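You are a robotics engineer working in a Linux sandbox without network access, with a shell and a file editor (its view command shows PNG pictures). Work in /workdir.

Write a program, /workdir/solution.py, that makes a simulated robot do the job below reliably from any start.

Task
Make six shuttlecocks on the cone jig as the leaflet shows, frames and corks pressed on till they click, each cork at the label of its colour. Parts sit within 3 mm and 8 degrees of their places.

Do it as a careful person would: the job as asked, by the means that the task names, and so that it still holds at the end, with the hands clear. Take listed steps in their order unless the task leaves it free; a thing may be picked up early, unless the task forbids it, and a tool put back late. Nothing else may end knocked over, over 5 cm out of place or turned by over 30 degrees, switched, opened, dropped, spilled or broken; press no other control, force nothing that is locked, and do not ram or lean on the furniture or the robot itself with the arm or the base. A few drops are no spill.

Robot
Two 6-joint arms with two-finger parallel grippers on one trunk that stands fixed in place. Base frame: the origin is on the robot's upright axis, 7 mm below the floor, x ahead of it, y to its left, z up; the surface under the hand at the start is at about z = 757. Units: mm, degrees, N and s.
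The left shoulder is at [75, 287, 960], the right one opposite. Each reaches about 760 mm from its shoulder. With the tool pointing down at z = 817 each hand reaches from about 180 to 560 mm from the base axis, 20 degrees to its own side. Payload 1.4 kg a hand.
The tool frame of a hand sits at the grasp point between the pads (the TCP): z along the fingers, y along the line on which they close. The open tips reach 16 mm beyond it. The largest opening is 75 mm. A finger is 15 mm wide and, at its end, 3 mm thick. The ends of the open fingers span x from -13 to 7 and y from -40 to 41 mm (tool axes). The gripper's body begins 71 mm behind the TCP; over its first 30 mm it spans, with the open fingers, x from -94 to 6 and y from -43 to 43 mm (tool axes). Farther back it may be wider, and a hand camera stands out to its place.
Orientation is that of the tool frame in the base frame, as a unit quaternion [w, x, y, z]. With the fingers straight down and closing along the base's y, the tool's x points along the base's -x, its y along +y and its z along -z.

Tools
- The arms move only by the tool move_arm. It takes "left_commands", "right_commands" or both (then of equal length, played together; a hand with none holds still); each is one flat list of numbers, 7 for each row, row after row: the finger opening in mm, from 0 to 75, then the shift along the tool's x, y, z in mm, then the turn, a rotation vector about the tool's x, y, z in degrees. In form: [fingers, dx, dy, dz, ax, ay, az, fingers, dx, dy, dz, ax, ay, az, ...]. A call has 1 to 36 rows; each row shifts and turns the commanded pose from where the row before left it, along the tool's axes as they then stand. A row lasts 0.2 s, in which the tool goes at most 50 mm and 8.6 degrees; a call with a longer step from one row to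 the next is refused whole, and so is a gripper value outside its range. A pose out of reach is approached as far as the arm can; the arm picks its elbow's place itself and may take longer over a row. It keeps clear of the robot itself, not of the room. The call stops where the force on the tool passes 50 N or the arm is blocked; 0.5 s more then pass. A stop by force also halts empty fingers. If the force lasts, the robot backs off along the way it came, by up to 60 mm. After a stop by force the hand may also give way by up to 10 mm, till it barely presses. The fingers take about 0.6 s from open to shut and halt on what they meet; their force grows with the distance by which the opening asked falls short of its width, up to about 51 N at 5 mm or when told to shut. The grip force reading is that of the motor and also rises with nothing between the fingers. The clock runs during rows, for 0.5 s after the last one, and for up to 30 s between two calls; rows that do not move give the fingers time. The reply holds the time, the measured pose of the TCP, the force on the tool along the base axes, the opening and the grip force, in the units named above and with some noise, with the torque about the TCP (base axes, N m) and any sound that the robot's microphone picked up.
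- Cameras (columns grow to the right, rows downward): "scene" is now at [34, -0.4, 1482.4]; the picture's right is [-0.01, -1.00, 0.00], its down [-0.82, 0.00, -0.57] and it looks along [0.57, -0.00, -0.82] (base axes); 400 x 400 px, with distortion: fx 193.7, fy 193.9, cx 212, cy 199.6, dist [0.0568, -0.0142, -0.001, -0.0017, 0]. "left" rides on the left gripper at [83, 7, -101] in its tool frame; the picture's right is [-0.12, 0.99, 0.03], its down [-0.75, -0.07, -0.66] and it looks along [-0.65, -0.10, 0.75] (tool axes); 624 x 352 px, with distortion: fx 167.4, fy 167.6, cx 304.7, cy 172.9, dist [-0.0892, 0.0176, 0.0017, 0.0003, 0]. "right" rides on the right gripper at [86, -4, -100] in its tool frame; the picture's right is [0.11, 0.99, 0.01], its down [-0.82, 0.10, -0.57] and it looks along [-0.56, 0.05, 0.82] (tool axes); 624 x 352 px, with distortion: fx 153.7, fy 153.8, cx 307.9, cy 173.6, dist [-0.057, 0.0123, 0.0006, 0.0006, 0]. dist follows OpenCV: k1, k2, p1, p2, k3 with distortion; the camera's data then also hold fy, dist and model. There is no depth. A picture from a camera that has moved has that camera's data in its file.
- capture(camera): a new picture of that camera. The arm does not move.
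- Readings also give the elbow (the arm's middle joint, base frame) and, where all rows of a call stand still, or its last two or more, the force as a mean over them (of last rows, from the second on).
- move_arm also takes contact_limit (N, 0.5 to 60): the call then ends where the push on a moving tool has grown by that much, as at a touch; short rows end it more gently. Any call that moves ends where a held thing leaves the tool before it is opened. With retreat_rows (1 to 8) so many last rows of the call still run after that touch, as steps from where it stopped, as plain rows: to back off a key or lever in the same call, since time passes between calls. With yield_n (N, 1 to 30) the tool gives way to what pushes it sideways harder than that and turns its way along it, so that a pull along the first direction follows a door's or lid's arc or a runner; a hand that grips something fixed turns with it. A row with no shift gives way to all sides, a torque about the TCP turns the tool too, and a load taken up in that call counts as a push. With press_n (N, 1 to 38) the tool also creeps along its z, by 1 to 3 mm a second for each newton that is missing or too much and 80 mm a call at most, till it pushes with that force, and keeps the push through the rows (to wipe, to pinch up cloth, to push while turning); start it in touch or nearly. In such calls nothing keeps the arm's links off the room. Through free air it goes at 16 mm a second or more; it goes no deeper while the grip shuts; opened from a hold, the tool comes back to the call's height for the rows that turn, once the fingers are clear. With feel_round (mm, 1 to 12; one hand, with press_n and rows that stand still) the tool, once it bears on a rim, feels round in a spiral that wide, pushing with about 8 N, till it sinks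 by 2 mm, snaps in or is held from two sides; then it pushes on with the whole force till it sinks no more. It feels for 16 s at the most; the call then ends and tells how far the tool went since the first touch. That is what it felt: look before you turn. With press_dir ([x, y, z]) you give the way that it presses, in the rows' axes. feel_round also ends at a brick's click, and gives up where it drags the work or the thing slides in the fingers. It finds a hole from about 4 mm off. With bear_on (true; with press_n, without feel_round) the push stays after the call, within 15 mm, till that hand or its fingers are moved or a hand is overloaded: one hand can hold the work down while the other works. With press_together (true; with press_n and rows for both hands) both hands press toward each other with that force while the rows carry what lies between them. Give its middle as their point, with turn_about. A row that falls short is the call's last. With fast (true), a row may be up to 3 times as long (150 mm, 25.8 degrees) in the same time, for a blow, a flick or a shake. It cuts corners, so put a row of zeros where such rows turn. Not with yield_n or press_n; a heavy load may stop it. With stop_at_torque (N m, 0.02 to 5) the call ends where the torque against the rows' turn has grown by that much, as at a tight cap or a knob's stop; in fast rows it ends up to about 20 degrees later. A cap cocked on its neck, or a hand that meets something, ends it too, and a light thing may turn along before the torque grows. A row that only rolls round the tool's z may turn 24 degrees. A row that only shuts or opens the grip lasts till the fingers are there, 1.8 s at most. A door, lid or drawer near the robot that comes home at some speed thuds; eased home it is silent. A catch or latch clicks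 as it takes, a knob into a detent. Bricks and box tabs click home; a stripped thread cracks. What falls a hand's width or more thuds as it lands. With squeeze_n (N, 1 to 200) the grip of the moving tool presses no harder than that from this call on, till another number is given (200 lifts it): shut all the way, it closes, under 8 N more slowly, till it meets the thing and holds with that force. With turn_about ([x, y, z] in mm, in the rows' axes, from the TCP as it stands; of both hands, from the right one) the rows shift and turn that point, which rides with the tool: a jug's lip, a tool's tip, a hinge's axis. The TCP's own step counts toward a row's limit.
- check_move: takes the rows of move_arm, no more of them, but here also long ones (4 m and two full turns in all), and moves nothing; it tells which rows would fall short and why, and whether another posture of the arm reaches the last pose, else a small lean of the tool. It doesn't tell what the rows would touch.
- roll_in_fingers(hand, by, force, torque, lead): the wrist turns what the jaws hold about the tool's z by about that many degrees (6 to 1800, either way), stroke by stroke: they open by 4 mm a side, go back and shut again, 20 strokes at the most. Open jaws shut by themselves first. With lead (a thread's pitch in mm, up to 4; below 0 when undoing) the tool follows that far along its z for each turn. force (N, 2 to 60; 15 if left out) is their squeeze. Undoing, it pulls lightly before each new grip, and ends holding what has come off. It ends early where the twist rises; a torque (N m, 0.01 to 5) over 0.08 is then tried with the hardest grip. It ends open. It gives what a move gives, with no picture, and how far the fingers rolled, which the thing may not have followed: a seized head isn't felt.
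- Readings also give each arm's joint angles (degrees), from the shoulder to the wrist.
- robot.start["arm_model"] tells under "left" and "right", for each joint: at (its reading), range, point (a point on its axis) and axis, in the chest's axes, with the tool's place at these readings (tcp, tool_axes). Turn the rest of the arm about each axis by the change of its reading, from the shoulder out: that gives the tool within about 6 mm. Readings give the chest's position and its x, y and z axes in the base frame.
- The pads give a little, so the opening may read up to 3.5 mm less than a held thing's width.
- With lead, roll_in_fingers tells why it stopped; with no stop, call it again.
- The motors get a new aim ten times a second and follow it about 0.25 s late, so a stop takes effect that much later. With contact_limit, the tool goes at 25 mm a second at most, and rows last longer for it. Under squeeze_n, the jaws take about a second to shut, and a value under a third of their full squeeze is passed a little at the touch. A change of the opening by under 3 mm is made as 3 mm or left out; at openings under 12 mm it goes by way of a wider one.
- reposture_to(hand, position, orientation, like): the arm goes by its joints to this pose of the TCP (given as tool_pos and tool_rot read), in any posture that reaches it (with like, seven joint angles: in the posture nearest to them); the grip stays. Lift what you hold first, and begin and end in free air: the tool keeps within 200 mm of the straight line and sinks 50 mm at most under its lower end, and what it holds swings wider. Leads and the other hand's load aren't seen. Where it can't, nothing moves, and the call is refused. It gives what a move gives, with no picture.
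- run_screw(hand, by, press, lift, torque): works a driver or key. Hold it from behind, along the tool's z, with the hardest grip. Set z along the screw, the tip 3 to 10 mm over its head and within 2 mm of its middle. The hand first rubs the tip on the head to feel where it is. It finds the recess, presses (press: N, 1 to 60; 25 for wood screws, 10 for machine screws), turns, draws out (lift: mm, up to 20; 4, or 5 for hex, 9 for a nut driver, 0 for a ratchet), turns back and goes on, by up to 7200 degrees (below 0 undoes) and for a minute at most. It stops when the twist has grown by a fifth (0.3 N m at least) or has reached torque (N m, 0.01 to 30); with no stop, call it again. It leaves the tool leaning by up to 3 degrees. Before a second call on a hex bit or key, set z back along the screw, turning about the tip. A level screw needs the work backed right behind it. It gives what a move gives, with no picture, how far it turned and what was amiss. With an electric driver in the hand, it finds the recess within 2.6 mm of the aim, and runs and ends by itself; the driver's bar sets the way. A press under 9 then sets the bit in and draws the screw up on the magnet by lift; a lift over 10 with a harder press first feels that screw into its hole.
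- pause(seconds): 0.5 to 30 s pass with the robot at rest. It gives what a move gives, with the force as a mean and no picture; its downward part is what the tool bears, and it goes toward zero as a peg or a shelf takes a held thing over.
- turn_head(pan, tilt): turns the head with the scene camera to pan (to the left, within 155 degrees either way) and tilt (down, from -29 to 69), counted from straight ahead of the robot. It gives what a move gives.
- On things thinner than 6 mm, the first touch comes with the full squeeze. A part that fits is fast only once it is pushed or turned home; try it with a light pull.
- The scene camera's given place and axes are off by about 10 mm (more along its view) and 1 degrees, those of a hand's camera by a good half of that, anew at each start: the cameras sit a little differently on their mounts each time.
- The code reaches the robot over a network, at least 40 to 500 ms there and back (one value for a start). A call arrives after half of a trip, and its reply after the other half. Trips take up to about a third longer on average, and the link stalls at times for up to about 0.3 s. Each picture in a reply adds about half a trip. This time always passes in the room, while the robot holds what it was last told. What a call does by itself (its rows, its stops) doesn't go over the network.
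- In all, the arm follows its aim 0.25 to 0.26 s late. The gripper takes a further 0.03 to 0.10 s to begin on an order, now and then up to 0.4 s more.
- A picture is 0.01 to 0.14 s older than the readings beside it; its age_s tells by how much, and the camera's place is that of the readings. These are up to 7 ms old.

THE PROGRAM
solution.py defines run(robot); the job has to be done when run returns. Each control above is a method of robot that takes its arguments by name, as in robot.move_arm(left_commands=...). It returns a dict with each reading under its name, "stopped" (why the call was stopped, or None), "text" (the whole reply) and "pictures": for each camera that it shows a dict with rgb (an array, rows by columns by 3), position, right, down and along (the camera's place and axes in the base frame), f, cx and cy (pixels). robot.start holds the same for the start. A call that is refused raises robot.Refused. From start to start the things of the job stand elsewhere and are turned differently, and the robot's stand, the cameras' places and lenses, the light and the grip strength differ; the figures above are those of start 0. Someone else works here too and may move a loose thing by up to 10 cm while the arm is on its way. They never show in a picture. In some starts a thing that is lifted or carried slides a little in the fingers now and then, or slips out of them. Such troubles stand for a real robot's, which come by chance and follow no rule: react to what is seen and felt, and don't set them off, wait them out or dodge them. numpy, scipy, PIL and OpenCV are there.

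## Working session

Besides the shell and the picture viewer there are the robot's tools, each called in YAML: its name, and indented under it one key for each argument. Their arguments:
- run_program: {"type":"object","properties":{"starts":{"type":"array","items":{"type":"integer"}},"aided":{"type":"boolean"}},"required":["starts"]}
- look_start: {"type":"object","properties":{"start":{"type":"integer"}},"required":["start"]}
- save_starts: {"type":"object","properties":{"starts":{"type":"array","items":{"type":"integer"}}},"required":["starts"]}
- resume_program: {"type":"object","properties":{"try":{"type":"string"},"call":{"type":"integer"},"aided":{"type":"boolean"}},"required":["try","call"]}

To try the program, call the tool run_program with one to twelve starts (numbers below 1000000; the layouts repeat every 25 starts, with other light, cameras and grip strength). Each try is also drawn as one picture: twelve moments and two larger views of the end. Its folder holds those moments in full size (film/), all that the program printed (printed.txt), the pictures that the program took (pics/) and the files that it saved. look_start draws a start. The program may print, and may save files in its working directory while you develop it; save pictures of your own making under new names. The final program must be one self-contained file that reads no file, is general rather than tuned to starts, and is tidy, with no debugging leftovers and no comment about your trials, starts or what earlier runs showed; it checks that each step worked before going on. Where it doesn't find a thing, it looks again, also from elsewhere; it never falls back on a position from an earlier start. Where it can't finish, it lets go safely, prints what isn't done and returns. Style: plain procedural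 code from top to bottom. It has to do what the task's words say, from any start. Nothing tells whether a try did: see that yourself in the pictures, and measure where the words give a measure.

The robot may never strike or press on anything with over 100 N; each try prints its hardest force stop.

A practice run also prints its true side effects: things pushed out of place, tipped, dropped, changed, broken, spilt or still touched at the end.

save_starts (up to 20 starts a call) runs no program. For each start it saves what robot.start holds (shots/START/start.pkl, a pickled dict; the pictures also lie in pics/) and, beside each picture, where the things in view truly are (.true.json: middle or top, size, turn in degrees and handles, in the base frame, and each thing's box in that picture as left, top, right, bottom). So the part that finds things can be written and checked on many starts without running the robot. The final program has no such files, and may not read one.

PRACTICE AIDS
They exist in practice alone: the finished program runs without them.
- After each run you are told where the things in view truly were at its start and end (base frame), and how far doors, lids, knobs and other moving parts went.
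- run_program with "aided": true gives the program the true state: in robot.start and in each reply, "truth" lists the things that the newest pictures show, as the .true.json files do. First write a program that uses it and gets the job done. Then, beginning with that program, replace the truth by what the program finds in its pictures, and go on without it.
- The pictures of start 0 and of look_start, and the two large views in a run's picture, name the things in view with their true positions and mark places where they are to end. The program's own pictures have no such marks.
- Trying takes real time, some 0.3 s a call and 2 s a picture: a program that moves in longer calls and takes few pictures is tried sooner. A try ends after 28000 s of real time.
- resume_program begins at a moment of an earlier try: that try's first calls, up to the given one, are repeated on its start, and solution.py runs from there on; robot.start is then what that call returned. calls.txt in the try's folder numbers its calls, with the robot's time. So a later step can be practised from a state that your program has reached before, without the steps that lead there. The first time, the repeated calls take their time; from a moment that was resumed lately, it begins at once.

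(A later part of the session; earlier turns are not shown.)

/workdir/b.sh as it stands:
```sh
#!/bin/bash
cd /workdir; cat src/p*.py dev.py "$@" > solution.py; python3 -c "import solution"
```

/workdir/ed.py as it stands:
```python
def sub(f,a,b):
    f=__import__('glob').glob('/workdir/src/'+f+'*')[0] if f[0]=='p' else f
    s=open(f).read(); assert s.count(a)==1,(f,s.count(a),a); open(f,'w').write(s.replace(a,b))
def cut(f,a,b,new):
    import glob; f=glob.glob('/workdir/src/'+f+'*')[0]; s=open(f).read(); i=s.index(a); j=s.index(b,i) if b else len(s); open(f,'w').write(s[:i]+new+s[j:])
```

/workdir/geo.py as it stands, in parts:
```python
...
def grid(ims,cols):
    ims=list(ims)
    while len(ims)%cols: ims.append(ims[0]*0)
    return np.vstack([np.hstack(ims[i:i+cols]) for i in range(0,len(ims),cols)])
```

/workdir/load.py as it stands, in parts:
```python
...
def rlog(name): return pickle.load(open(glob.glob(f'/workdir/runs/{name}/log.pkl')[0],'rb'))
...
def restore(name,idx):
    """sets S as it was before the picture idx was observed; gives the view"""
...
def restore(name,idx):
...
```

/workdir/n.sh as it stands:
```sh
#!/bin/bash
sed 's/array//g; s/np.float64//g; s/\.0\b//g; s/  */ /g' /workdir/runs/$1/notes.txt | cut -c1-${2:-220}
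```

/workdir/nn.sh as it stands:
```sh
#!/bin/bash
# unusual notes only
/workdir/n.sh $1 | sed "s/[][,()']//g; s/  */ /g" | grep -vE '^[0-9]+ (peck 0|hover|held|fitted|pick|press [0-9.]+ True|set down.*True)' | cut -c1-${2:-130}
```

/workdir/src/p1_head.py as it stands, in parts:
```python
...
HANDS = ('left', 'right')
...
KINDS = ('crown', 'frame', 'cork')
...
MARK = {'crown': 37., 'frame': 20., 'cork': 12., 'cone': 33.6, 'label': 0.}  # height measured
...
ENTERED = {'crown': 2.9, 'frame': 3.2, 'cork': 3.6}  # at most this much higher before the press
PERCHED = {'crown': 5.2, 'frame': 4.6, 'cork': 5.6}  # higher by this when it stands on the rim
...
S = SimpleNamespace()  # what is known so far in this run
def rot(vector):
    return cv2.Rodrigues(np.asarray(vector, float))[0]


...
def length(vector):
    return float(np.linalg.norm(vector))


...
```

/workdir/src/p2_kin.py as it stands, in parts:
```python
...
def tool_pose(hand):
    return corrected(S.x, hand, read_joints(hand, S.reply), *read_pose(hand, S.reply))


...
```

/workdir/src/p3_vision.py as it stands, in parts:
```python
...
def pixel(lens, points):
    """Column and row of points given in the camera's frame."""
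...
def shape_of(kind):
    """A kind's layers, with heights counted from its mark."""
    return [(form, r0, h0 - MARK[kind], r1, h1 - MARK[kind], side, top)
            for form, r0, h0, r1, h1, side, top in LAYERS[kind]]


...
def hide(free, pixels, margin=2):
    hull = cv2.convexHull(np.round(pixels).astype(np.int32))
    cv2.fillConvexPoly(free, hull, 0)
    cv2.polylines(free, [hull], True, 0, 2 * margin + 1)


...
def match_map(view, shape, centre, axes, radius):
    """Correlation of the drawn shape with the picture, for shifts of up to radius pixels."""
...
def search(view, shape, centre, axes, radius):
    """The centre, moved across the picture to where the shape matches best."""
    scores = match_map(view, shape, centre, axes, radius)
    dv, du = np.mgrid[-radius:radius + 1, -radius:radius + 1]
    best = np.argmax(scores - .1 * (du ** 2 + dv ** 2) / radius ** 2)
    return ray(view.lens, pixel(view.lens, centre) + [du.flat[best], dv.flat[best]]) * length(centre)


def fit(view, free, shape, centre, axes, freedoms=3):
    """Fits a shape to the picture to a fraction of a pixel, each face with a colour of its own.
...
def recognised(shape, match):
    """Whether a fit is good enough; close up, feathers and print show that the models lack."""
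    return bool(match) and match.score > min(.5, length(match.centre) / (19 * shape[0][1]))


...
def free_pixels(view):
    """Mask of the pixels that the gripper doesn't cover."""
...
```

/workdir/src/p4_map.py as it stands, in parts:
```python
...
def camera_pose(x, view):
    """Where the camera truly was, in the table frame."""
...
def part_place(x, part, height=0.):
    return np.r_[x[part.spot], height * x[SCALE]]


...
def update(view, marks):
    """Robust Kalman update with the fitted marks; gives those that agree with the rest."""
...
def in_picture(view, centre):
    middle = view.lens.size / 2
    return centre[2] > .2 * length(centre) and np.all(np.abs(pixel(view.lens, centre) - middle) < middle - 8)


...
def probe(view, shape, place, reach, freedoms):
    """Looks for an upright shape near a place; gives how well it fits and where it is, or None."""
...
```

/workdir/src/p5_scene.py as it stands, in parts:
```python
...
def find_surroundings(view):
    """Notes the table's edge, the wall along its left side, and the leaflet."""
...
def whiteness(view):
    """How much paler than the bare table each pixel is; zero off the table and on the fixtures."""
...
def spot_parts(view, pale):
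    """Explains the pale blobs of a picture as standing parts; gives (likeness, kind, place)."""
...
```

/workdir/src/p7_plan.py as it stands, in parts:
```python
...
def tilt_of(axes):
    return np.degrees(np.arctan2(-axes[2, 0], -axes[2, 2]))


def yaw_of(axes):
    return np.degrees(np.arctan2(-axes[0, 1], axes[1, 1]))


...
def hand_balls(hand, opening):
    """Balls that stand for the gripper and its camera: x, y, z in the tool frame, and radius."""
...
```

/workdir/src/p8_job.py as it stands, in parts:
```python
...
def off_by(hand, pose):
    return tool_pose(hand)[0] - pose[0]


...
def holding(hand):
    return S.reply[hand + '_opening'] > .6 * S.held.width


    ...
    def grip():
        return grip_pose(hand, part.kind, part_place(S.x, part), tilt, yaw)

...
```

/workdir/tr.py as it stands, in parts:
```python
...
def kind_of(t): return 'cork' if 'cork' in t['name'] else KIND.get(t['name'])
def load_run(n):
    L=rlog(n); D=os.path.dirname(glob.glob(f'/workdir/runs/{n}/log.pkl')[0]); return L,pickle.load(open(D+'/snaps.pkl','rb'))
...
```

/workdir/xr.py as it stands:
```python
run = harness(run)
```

```bash
cd /workdir && cat > e4.py <<'E'
from ed import sub, cut
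cut('p4', "def probe(", "    if options:\n        _, kind", '''def probe(view, shape, place, reach, freedoms):
    """Looks for an upright shape near a place; gives its fit, with the place found, or None."""
    eye, axes = camera_pose(S.x, view)
    centre = (place - eye) @ axes
    if length(centre) > 320 or not in_picture(view, centre):
        return None
    start = search(view, shape, centre, axes.T, int(reach * view.lens.f / length(centre)) + 1)
    match = fit(view, free_pixels(view), shape, start, axes.T, freedoms)
    if not recognised(shape, match):
        return None
    match.place, match.likeness = eye + axes @ match.centre, match_map(view, shape, match.centre, axes.T, 1).max()
    return match


def identify(view, part):
    """Finds out which kind of part stands about where this one is mapped; tells whether any does."""
    options = []
    for kind in KINDS:
        place = part_place(S.x, part, MARK[kind])
        for reach in (5, 20):
            match = probe(view, shape_of(kind), place, reach, 3)
            if match and match.likeness > .3 and abs(match.place[2] - place[2]) < 7:
                options.append((match.score + match.likeness - .05 * abs(match.place[2] - place[2]), kind, match.place))
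''')
sub('p4', """        found = probe(view, solid, place, 4, 2)
        if found and length(found[1] - place) < 4.5:""", """        match = probe(view, solid, place, 4, 2)
        if match and length(match.place - place) < 4.5:""")
sub('p4', "    part.misses, part.known = 0, False", "    part.misses, part.sightings, part.known = 0, 0, False")
sub('p4', "            mark.part.misses = 0\n", "            mark.part.misses = 0\n            mark.part.sightings += view.camera in HANDS\n")
sub('p8', "key=lambda part: (part.misses, part.kind == kind))", "key=lambda part: part.misses - part.sightings)")
sub('p5', "    if S.leaflet:\n        sheet =", """    for hand in HANDS:
        place, turn = tool_pose(hand)
        hide(free, pixel(view.lens, (place + hand_balls(hand, S.opening[hand])[:-4, :3] @ turn.T - eye) @ axes), 0)
    if S.leaflet:
        sheet =""")
sub('p7', "[7, 5, 3, 1.5, .3, -.5])", "[7, 5, 3, 1.5, .3, -.5]) - (kind == 'frame')")
sub('p1', "'left': (210, 325, 330, 25)", "'left': (220, 325, 320, 28)")
E
python3 e4.py; cat > t54.py <<'E'
exec(open('/workdir/tr.py').read().split("if __name__")[0])
ims=[]
for a in sys.argv[1:]:
    n,i=a.split(':'); v=restore(n,int(i)); find_surroundings(v); w=whiteness(v); eye,axes=camera_pose(S.x,v)
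    sp=spot_parts(v,w); print(n,[(round(a,2),k,*p[:2].astype(int).tolist()) for a,k,p in sp if a<.72],[sum(s[1]==k and s[0]>.55 for s in sp) for k in KINDS])
    im=v.rgb[...,::-1].astype(np.uint8).copy()
    for h in HANDS:
        place,turn=tool_pose(h); cv2.polylines(im,[cv2.convexHull(pixel(v.lens,(place+hand_balls(h,S.opening[h])[:-4,:3]@turn.T-eye)@axes).astype(np.int32))],True,(0,0,255))
    for im in (im,cv2.cvtColor(np.clip(w*200,0,255).astype(np.uint8),8)): ims.append(cv2.resize(im[130:280],None,fx=1.6,fy=1.6,interpolation=cv2.INTER_CUBIC))
cv2.imwrite('v/a.png',grid(ims,2))
E
python3 t54.py 021_start111:26 021_start111:396 021_start103:5
```

```text
021_start111 [(0.7, 'frame', 397, 72), (0.38, 'cork', 287, -587)] [6, 6, 6]
021_start111 [(0.42, 'cork', 283, -497), (0.4, 'cork', 285, -576)] [0, 2, 6]
021_start103 [] [6, 6, 6]
```

View /workdir/v/a.png

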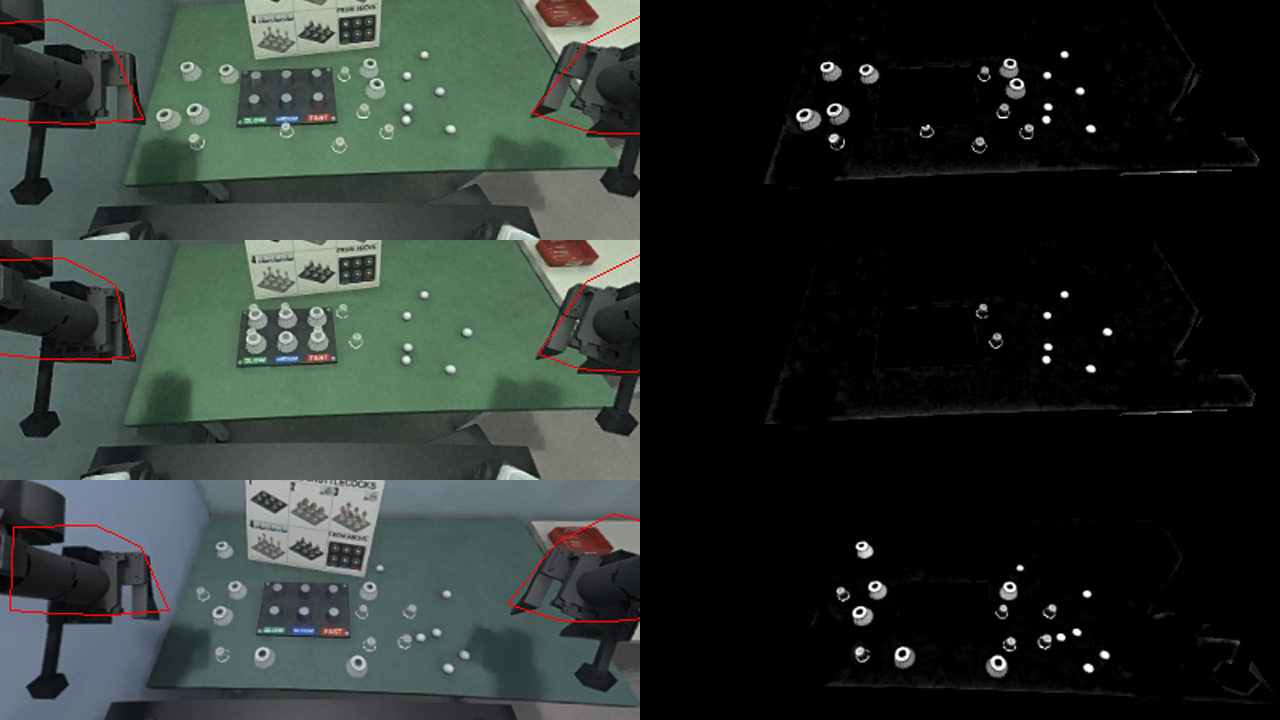

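```bash
cd /workdir && python3 tr.py 021_start111 220 268 | cut -c1-108 | awk 'NR<9||NR%3==0';  python3 tr.py 021_start111 118 143 | cut -c1-108;  ./n.sh 021_start111 | grep -E 'peck 0' | head -7 | cut -c1-40 | paste -s
```

```text
221 r tcp [ 540.2 -187.6   58. ] tilt 12 op 54.7 foot - | crown[ 530 -193  762] t0 frame[ 586 -100  762] t0
226 r tcp [ 541.1 -187.7   45.3] tilt 12 op 39.6 foot [ 542.3 -187.5    2.1] | crown[ 530 -193  762] t0 fram
230 r tcp [484.4 -12.8  99.4] tilt 12 op 39.6 foot [485.9 -10.5  56.4] | crown[475 -17 816] t0 crown[564 -11
232 r tcp [484.6 -13.7  66.7] tilt 12 op 39.6 foot [486.2 -11.5  23.6] | crown[475 -17 783] t0 crown[564 -11
234 r tcp [486.  -12.2  60.1] tilt 12 op 39.6 foot [487.8  -9.8  17.1] | crown[477 -15 777] t5 crown[564 -11
236 r tcp [485.8 -13.8  66.7] tilt 12 op 39.6 foot [487.4 -11.5  23.6] | crown[477 -16 784] t4 crown[564 -11
238 r tcp [486.3 -13.7  67.7] tilt 12 op 39.6 foot [488.  -11.4  24.6] | crown[477 -16 784] t4 crown[564 -11
240 r tcp [483.8 -13.   64.6] tilt 12 op 39.6 foot [485.4 -10.5  21.5] | crown[475 -16 781] t5 crown[564 -11
242 r tcp [485.6 -12.1  60.2] tilt 12 op 39.6 foot [487.4  -9.6  17.2] | crown[477 -14 778] t7 crown[564 -11
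248 r tcp [485.8 -12.3  67.9] tilt 12 op 39.6 foot [487.6  -9.8  24.1] | crown[477 -14 785] t7 crown[564 -11
254 r tcp [483.5 -14.4  63.4] tilt 12 op 39.6 foot [485.3 -12.   19.6] | crown[475 -17 781] t7 crown[564 -11
260 r tcp [484.6 -15.7  66.5] tilt 12 op 39.6 foot [486.5 -13.3  22.7] | crown[477 -18 783] t9 crown[564 -11
268 r tcp [482.1 -14.   95.3] tilt 11 op 54.7 foot - | crown[477 -15 776] t0 crown[564 -11 776] t0
118 l tcp [599.3 391.9  59.6] tilt 20 op 55.2 foot - | crown[595 390 762] t0 crown[585 270 762] t0
123 l tcp [597.7 390.8  42.7] tilt 20 op 39.6 foot [599.6 391.3  -1.4] | crown[595 390 762] t0 crown[585 270
127 l tcp [565.7  85.4  99.5] tilt 20 op 39.4 foot [569.3  83.5  55.7] | crown[564  84 822] t3 crown[555 174
129 l tcp [564.9  87.7  67.7] tilt 20 op 39.4 foot [569.   85.6  22.5] | crown[556  82 785] t2 crown[555 174
131 l tcp [565.8  87.8  69. ] tilt 20 op 39.4 foot [569.8  85.7  23.9] | crown[560  82 788] t3 crown[555 174
133 l tcp [564.4  87.6  62.9] tilt 20 op 39.4 foot [568.4  85.4  17.8] | crown[558  82 781] t3 crown[555 174
135 l tcp [564.8  86.6  69.5] tilt 20 op 39.4 foot [569.   84.5  24.3] | crown[560  83 788] t3 crown[555 174
137 l tcp [563.6  87.9  61.9] tilt 20 op 39.4 foot [567.4  85.8  16.7] | crown[558  83 781] t3 crown[555 174
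139 l tcp [566.2  86.8  69.4] tilt 20 op 39.4 foot [570.4  84.5  24.3] | crown[561  82 788] t4 crown[555 174
143 l tcp [562.   87.5  95. ] tilt 19 op 55.4 foot - | crown[559  82 776] t0 crown[555 174 776] t0
[110] peck 0 [-1.8 -0.1 0.6]	[132] peck 0 [-0.4 -0. 4.2]	[163] peck 0 [-0.3 0.3 3.2]	[188] peck 0 [ 0.3 0.1 -0.1]	[211] peck 0 [-0.9 0.1 0.2]	[233] peck 0 [1.6 0.3 3.5]	[288] peck 0 [-0.7 -0.1 2.4]
```

```bash
cd /workdir && cat > t55.py <<'E'
exec(open('/workdir/tr.py').read().split("if __name__")[0])
import re
np.set_printoptions(precision=2)
num=lambda s:np.array(re.findall(r'-?\d+\.?\d*(?:e[-+]\d+)?',s),float)
R={k:[] for k in KINDS}
for n in sys.argv[1:]:
    L,SN=load_run(n); cur=None
    for l in open(f'runs/{n}/notes.txt'):
        m=re.match(r'\[(\d+)\]\s+(\w+)(.*)',l)
        if not m: continue
        i=int(m[1])
        if m[2]=='pick': off=num(m[3])[-3:]; cur=None
        if m[2]=='held':
            vars(S).update(pickle.loads(SN[i])); h=L[i][1]['camera']; p,A=tool_pose(h); v=num(m[3])
            d=(p+A@S.held.foot-part_place(S.x,S.held.part))@rot([0,0,np.radians(yaw_of(A))])
            cur=dict(k=S.held.part.kind,d=d,score=v[0],ch=v[1:],off=off,pecks=[],tilt=tilt_of(A),slid=0,n=n,i=i)
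        if cur and m[2]=='SLID': cur['slid']+=1
        if cur and m[2]=='peck': cur['pecks'].append(num(m[3])[1:])
        if cur and m[2]=='fitted': R[cur['k']].append(cur); cur=None
for k,v in R.items():
    g=[c for c in v if not c['slid']]
    X=np.array([[1,c['d'][2],c['d'][0],c['ch'][0],c['off'][2]] for c in g]); y=np.array([min(p[2] for p in c['pecks']) for c in g])
    b=np.linalg.lstsq(X,y,rcond=None)[0]; print(k,len(g),'coef(1,dz,dx,chx,offz)',b,'sd',y.std().round(2),(y-X@b).std().round(2),'mean',X.mean(0),'sdX',X.std(0),'multi',sum(len(c['pecks'])>1 for c in v))
for c in R['crown']:
    if len(c['pecks'])>1 or abs(c['d'][2])>1.2: print(c['n'][9:],c['i'],int(c['tilt']),c['off'][2],c['d'].round(1),c['score'],c['ch'],c['slid'],c['pecks'][0],c['pecks'][-1],len(c['pecks']))
E
python3 t55.py $(ls runs | grep -E '^02[01]')
```

```text
crown 75 coef(1,dz,dx,chx,offz) [ 0.62  0.37 -0.16 -0.03 -0.01] sd 0.72 0.67 mean [ 1.    0.18  0.41  0.02 -0.08] sdX [0.   0.79 0.65 0.89 0.76] multi 9
frame 83 coef(1,dz,dx,chx,offz) [ 1.51  0.56  0.09  0.02 -0.22] sd 0.43 0.39 mean [ 1.    0.03  0.04  0.27 -0.14] sdX [0.   0.21 0.43 0.59 0.45] multi 3
cork 83 coef(1,dz,dx,chx,offz) [ 1.49  0.36  0.14 -0.01 -0.14] sd 0.4 0.39 mean [ 1.    0.   -0.05 -0.2  -0.76] sdX [0.   0.16 0.35 0.47 0.41] multi 6
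10 112 32 1.5 [ 0.2 -0.4 -1.5] 0.29 [ 1.5 -0.   0.3] 1 [-1.1  0.8  3.1] [-1.1 -0.2  2.4] 2
11 81 28 0.9 [-0.6 -0.5 -1.4] 0.33 [ 2.5 -0.1  0.4] 0 [0.3 0.6 0. ] [0.3 0.6 0. ] 1
11 117 11 -1.2 [2.8 0.3 2. ] 0.19 [ 1.  -0.1  0.1] 1 [-0.1 -0.5  6.7] [ 2.  -1.5  1.7] 3
11 149 12 1.2 [-0.5  0.6 -1.2] 0.26 [-1.5  0.6 -0.2] 1 [-2.2  0.2 -0.9] [-2.2  0.2 -0.9] 1
12 77 32 -2.0 [ 1.7 -0.2  2.3] 0.6 [-0.6 -0.2 -0.1] 0 [-0.8  0.1  0. ] [-0.8  0.1  0. ] 1
13 128 24 -1.2 [1.8 0.  2.3] 0.48 [-0.6 -0.1 -0.1] 1 [-0.6 -0.9  2.7] [0.2 1.2 2.2] 11
14 125 28 -1.2 [1.  0.1 1.8] 0.61 [-1.2 -0.3 -0.3] 0 [-1.8  0.2  1.5] [-1.8  0.2  1.5] 1
15 52 28 -1.2 [-0.2 -0.9 -0.9] 0.5 [ 1.7 -0.1  0.3] 0 [-0.4 -0.3  5. ] [2.  0.4 0.5] 2
17 73 35 -1.3 [-1.3 -0.7 -1.3] 0.48 [1.9 0.  0.5] 0 [-0.3  0.1  1. ] [-0.3  0.1  1. ] 1
19 57 32 -1.0 [ 1.8 -0.2  2.9] 0.44 [ 0.  -0.2  0. ] 1 [1.1 0.2 2.9] [ 1.5 -0.5  2.1] 2
23 111 16 0.4 [2.5 0.2 1.9] 0.46 [-0.8  0.2 -0.1] 0 [-0.4 -1.4  1.3] [-0.4 -1.4  1.3] 1
23 148 11 0.2 [1.2 0.1 1.3] 0.47 [-0.4  0.2 -0. ] 0 [-0.9  1.2  1.1] [-0.9  1.2  1.1] 1
3 124 12 -1.3 [1.2 0.3 1.7] 0.47 [-2.3 -0.5 -0.2] 0 [-0.2 -0.1  2.7] [-2.1 -0.7  3.2] 4
111 123 19 -0.2 [-0.9 -0.1 -1.4] 0.25 [ 2.1 -0.5  0.3] 1 [-0.4 -0.   4.2] [ 1.  -0.7  0.1] 3
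111 156 28 -1.4 [2.3 0.1 3.4] 0.33 [-0.7  0.2 -0.1] 0 [-0.3  0.3  3.2] [-0.2 -0.   2.9] 2
111 226 11 -0.7 [1.3 0.1 2.1] 0.31 [1.5 1.  0.1] 2 [1.6 0.3 3.5] [-0.2  1.   3.2] 7
```

```bash
cd /workdir && cat > t56.py <<'E'
exec(open('/workdir/t55.py').read().split("for k,v in R.items()")[0])
rows=[]
for c in R['crown']:
    L=rlog(c['n']); j=next(j for j in range(c['i']+1,len(L)) if L[j][0]=='capture')
    T=max([t for t in L[j][2]['truth'] if kind_of(t)=='crown'],key=lambda t:t['centre'][2])
    rows.append([c['off'][2],c['tilt'],c['d'][2],length(c['d']),T['tilt'],c['score'],len(c['pecks'])>1,c['slid']>0,abs(c['off'][1])])
rows=np.array(rows)
for col,edges in ((0,[-3,-1,-.5,0,.5,1,3]),(1,[0,14,18,26,60]),(8,[0,.2,.5,1,5])):
    for a,b in zip(edges,edges[1:]):
        r=rows[(rows[:,col]>=a)&(rows[:,col]<b)]
        if len(r): print(col,a,b,len(r),'dz,|d|,tilt,score,multi,slid',r[:,2:8].mean(0),'maxtilt',np.sort(r[:,4])[-3:])
E
python3 t56.py $(ls runs | grep -E '^02[01]')
```

```text
0 -3 -1 11 dz,|d|,tilt,score,multi,slid [1.18 2.19 0.27 0.44 0.45 0.27] maxtilt [1. 1. 1.]
0 -1 -0.5 16 dz,|d|,tilt,score,multi,slid [0.54 0.97 0.06 0.44 0.12 0.12] maxtilt [0. 0. 1.]
0 -0.5 0 17 dz,|d|,tilt,score,multi,slid [-0.02  1.02  0.18  0.43  0.06  0.06] maxtilt [0. 0. 3.]
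0 0 0.5 17 dz,|d|,tilt,score,multi,slid [0.12 0.99 0.12 0.44 0.   0.06] maxtilt [0. 1. 1.]
0 0.5 1 14 dz,|d|,tilt,score,multi,slid [-0.16  0.65  0.    0.46  0.    0.  ] maxtilt [0. 0. 0.]
0 1 3 9 dz,|d|,tilt,score,multi,slid [-0.2   1.05  0.11  0.44  0.11  0.22] maxtilt [0. 0. 1.]
1 0 14 40 dz,|d|,tilt,score,multi,slid [0.31 0.95 0.05 0.46 0.07 0.07] maxtilt [0. 1. 1.]
1 14 18 16 dz,|d|,tilt,score,multi,slid [0.19 0.77 0.06 0.41 0.   0.  ] maxtilt [0. 0. 1.]
1 18 26 10 dz,|d|,tilt,score,multi,slid [-0.16  1.17  0.4   0.4   0.2   0.3 ] maxtilt [0. 1. 3.]
1 26 60 18 dz,|d|,tilt,score,multi,slid [0.3  1.68 0.17 0.46 0.22 0.17] maxtilt [1. 1. 1.]
8 0 0.2 18 dz,|d|,tilt,score,multi,slid [0.33 1.15 0.28 0.45 0.17 0.11] maxtilt [1. 1. 3.]
8 0.2 0.5 37 dz,|d|,tilt,score,multi,slid [0.17 1.09 0.08 0.44 0.11 0.16] maxtilt [1. 1. 1.]
8 0.5 1 17 dz,|d|,tilt,score,multi,slid [0.23 1.   0.06 0.43 0.   0.06] maxtilt [0. 0. 1.]
8 1 5 12 dz,|d|,tilt,score,multi,slid [0.26 1.19 0.08 0.45 0.17 0.  ] maxtilt [0. 0. 1.]
```

```bash
cd /workdir && cat > e5.py <<'E'
from ed import sub, cut
sub('p1', "TIP_HEIGHT = {'crown': 28.5,", "TIP_HEIGHT = {'crown': 29.3,")
sub('p1', "'frame': 3.2, 'cork': 3.6}", "'frame': 3.2, 'cork': 3.3}")
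sub('p8', "if abs(off_by(hand, grip())[2]) > 1.5:", "if abs(off_by(hand, grip())[2]) > 1:")
sub('p8', """        if holding(hand) and (S.clicks or heights[-1] < max(ENTERED[kind], min(max(heights) - 2.4, PERCHED[kind]))):
""", """        limit = max(ENTERED[kind] + .25 * len(heights[1:4]), min(max(heights) - 2.4, PERCHED[kind]))
        if holding(hand) and (S.clicks or heights[-1] < limit):
""")
E
python3 e5.py; ./b.sh xr.py; sed -i 's/peck 0|hover/peck 0|seen|END|overview 6 6 6 0|hover/' nn.sh; cat > all.sh <<'E'
#!/bin/bash
for d in /workdir/runs/$1_*; do n=$(basename $d); echo "== $n $(cat $d/printed.txt)"; /workdir/nn.sh $n ${2:-70} | paste -sd';' | sed 's/  */ /g'; done
E
chmod +x all.sh
```

```text
(no output)
```

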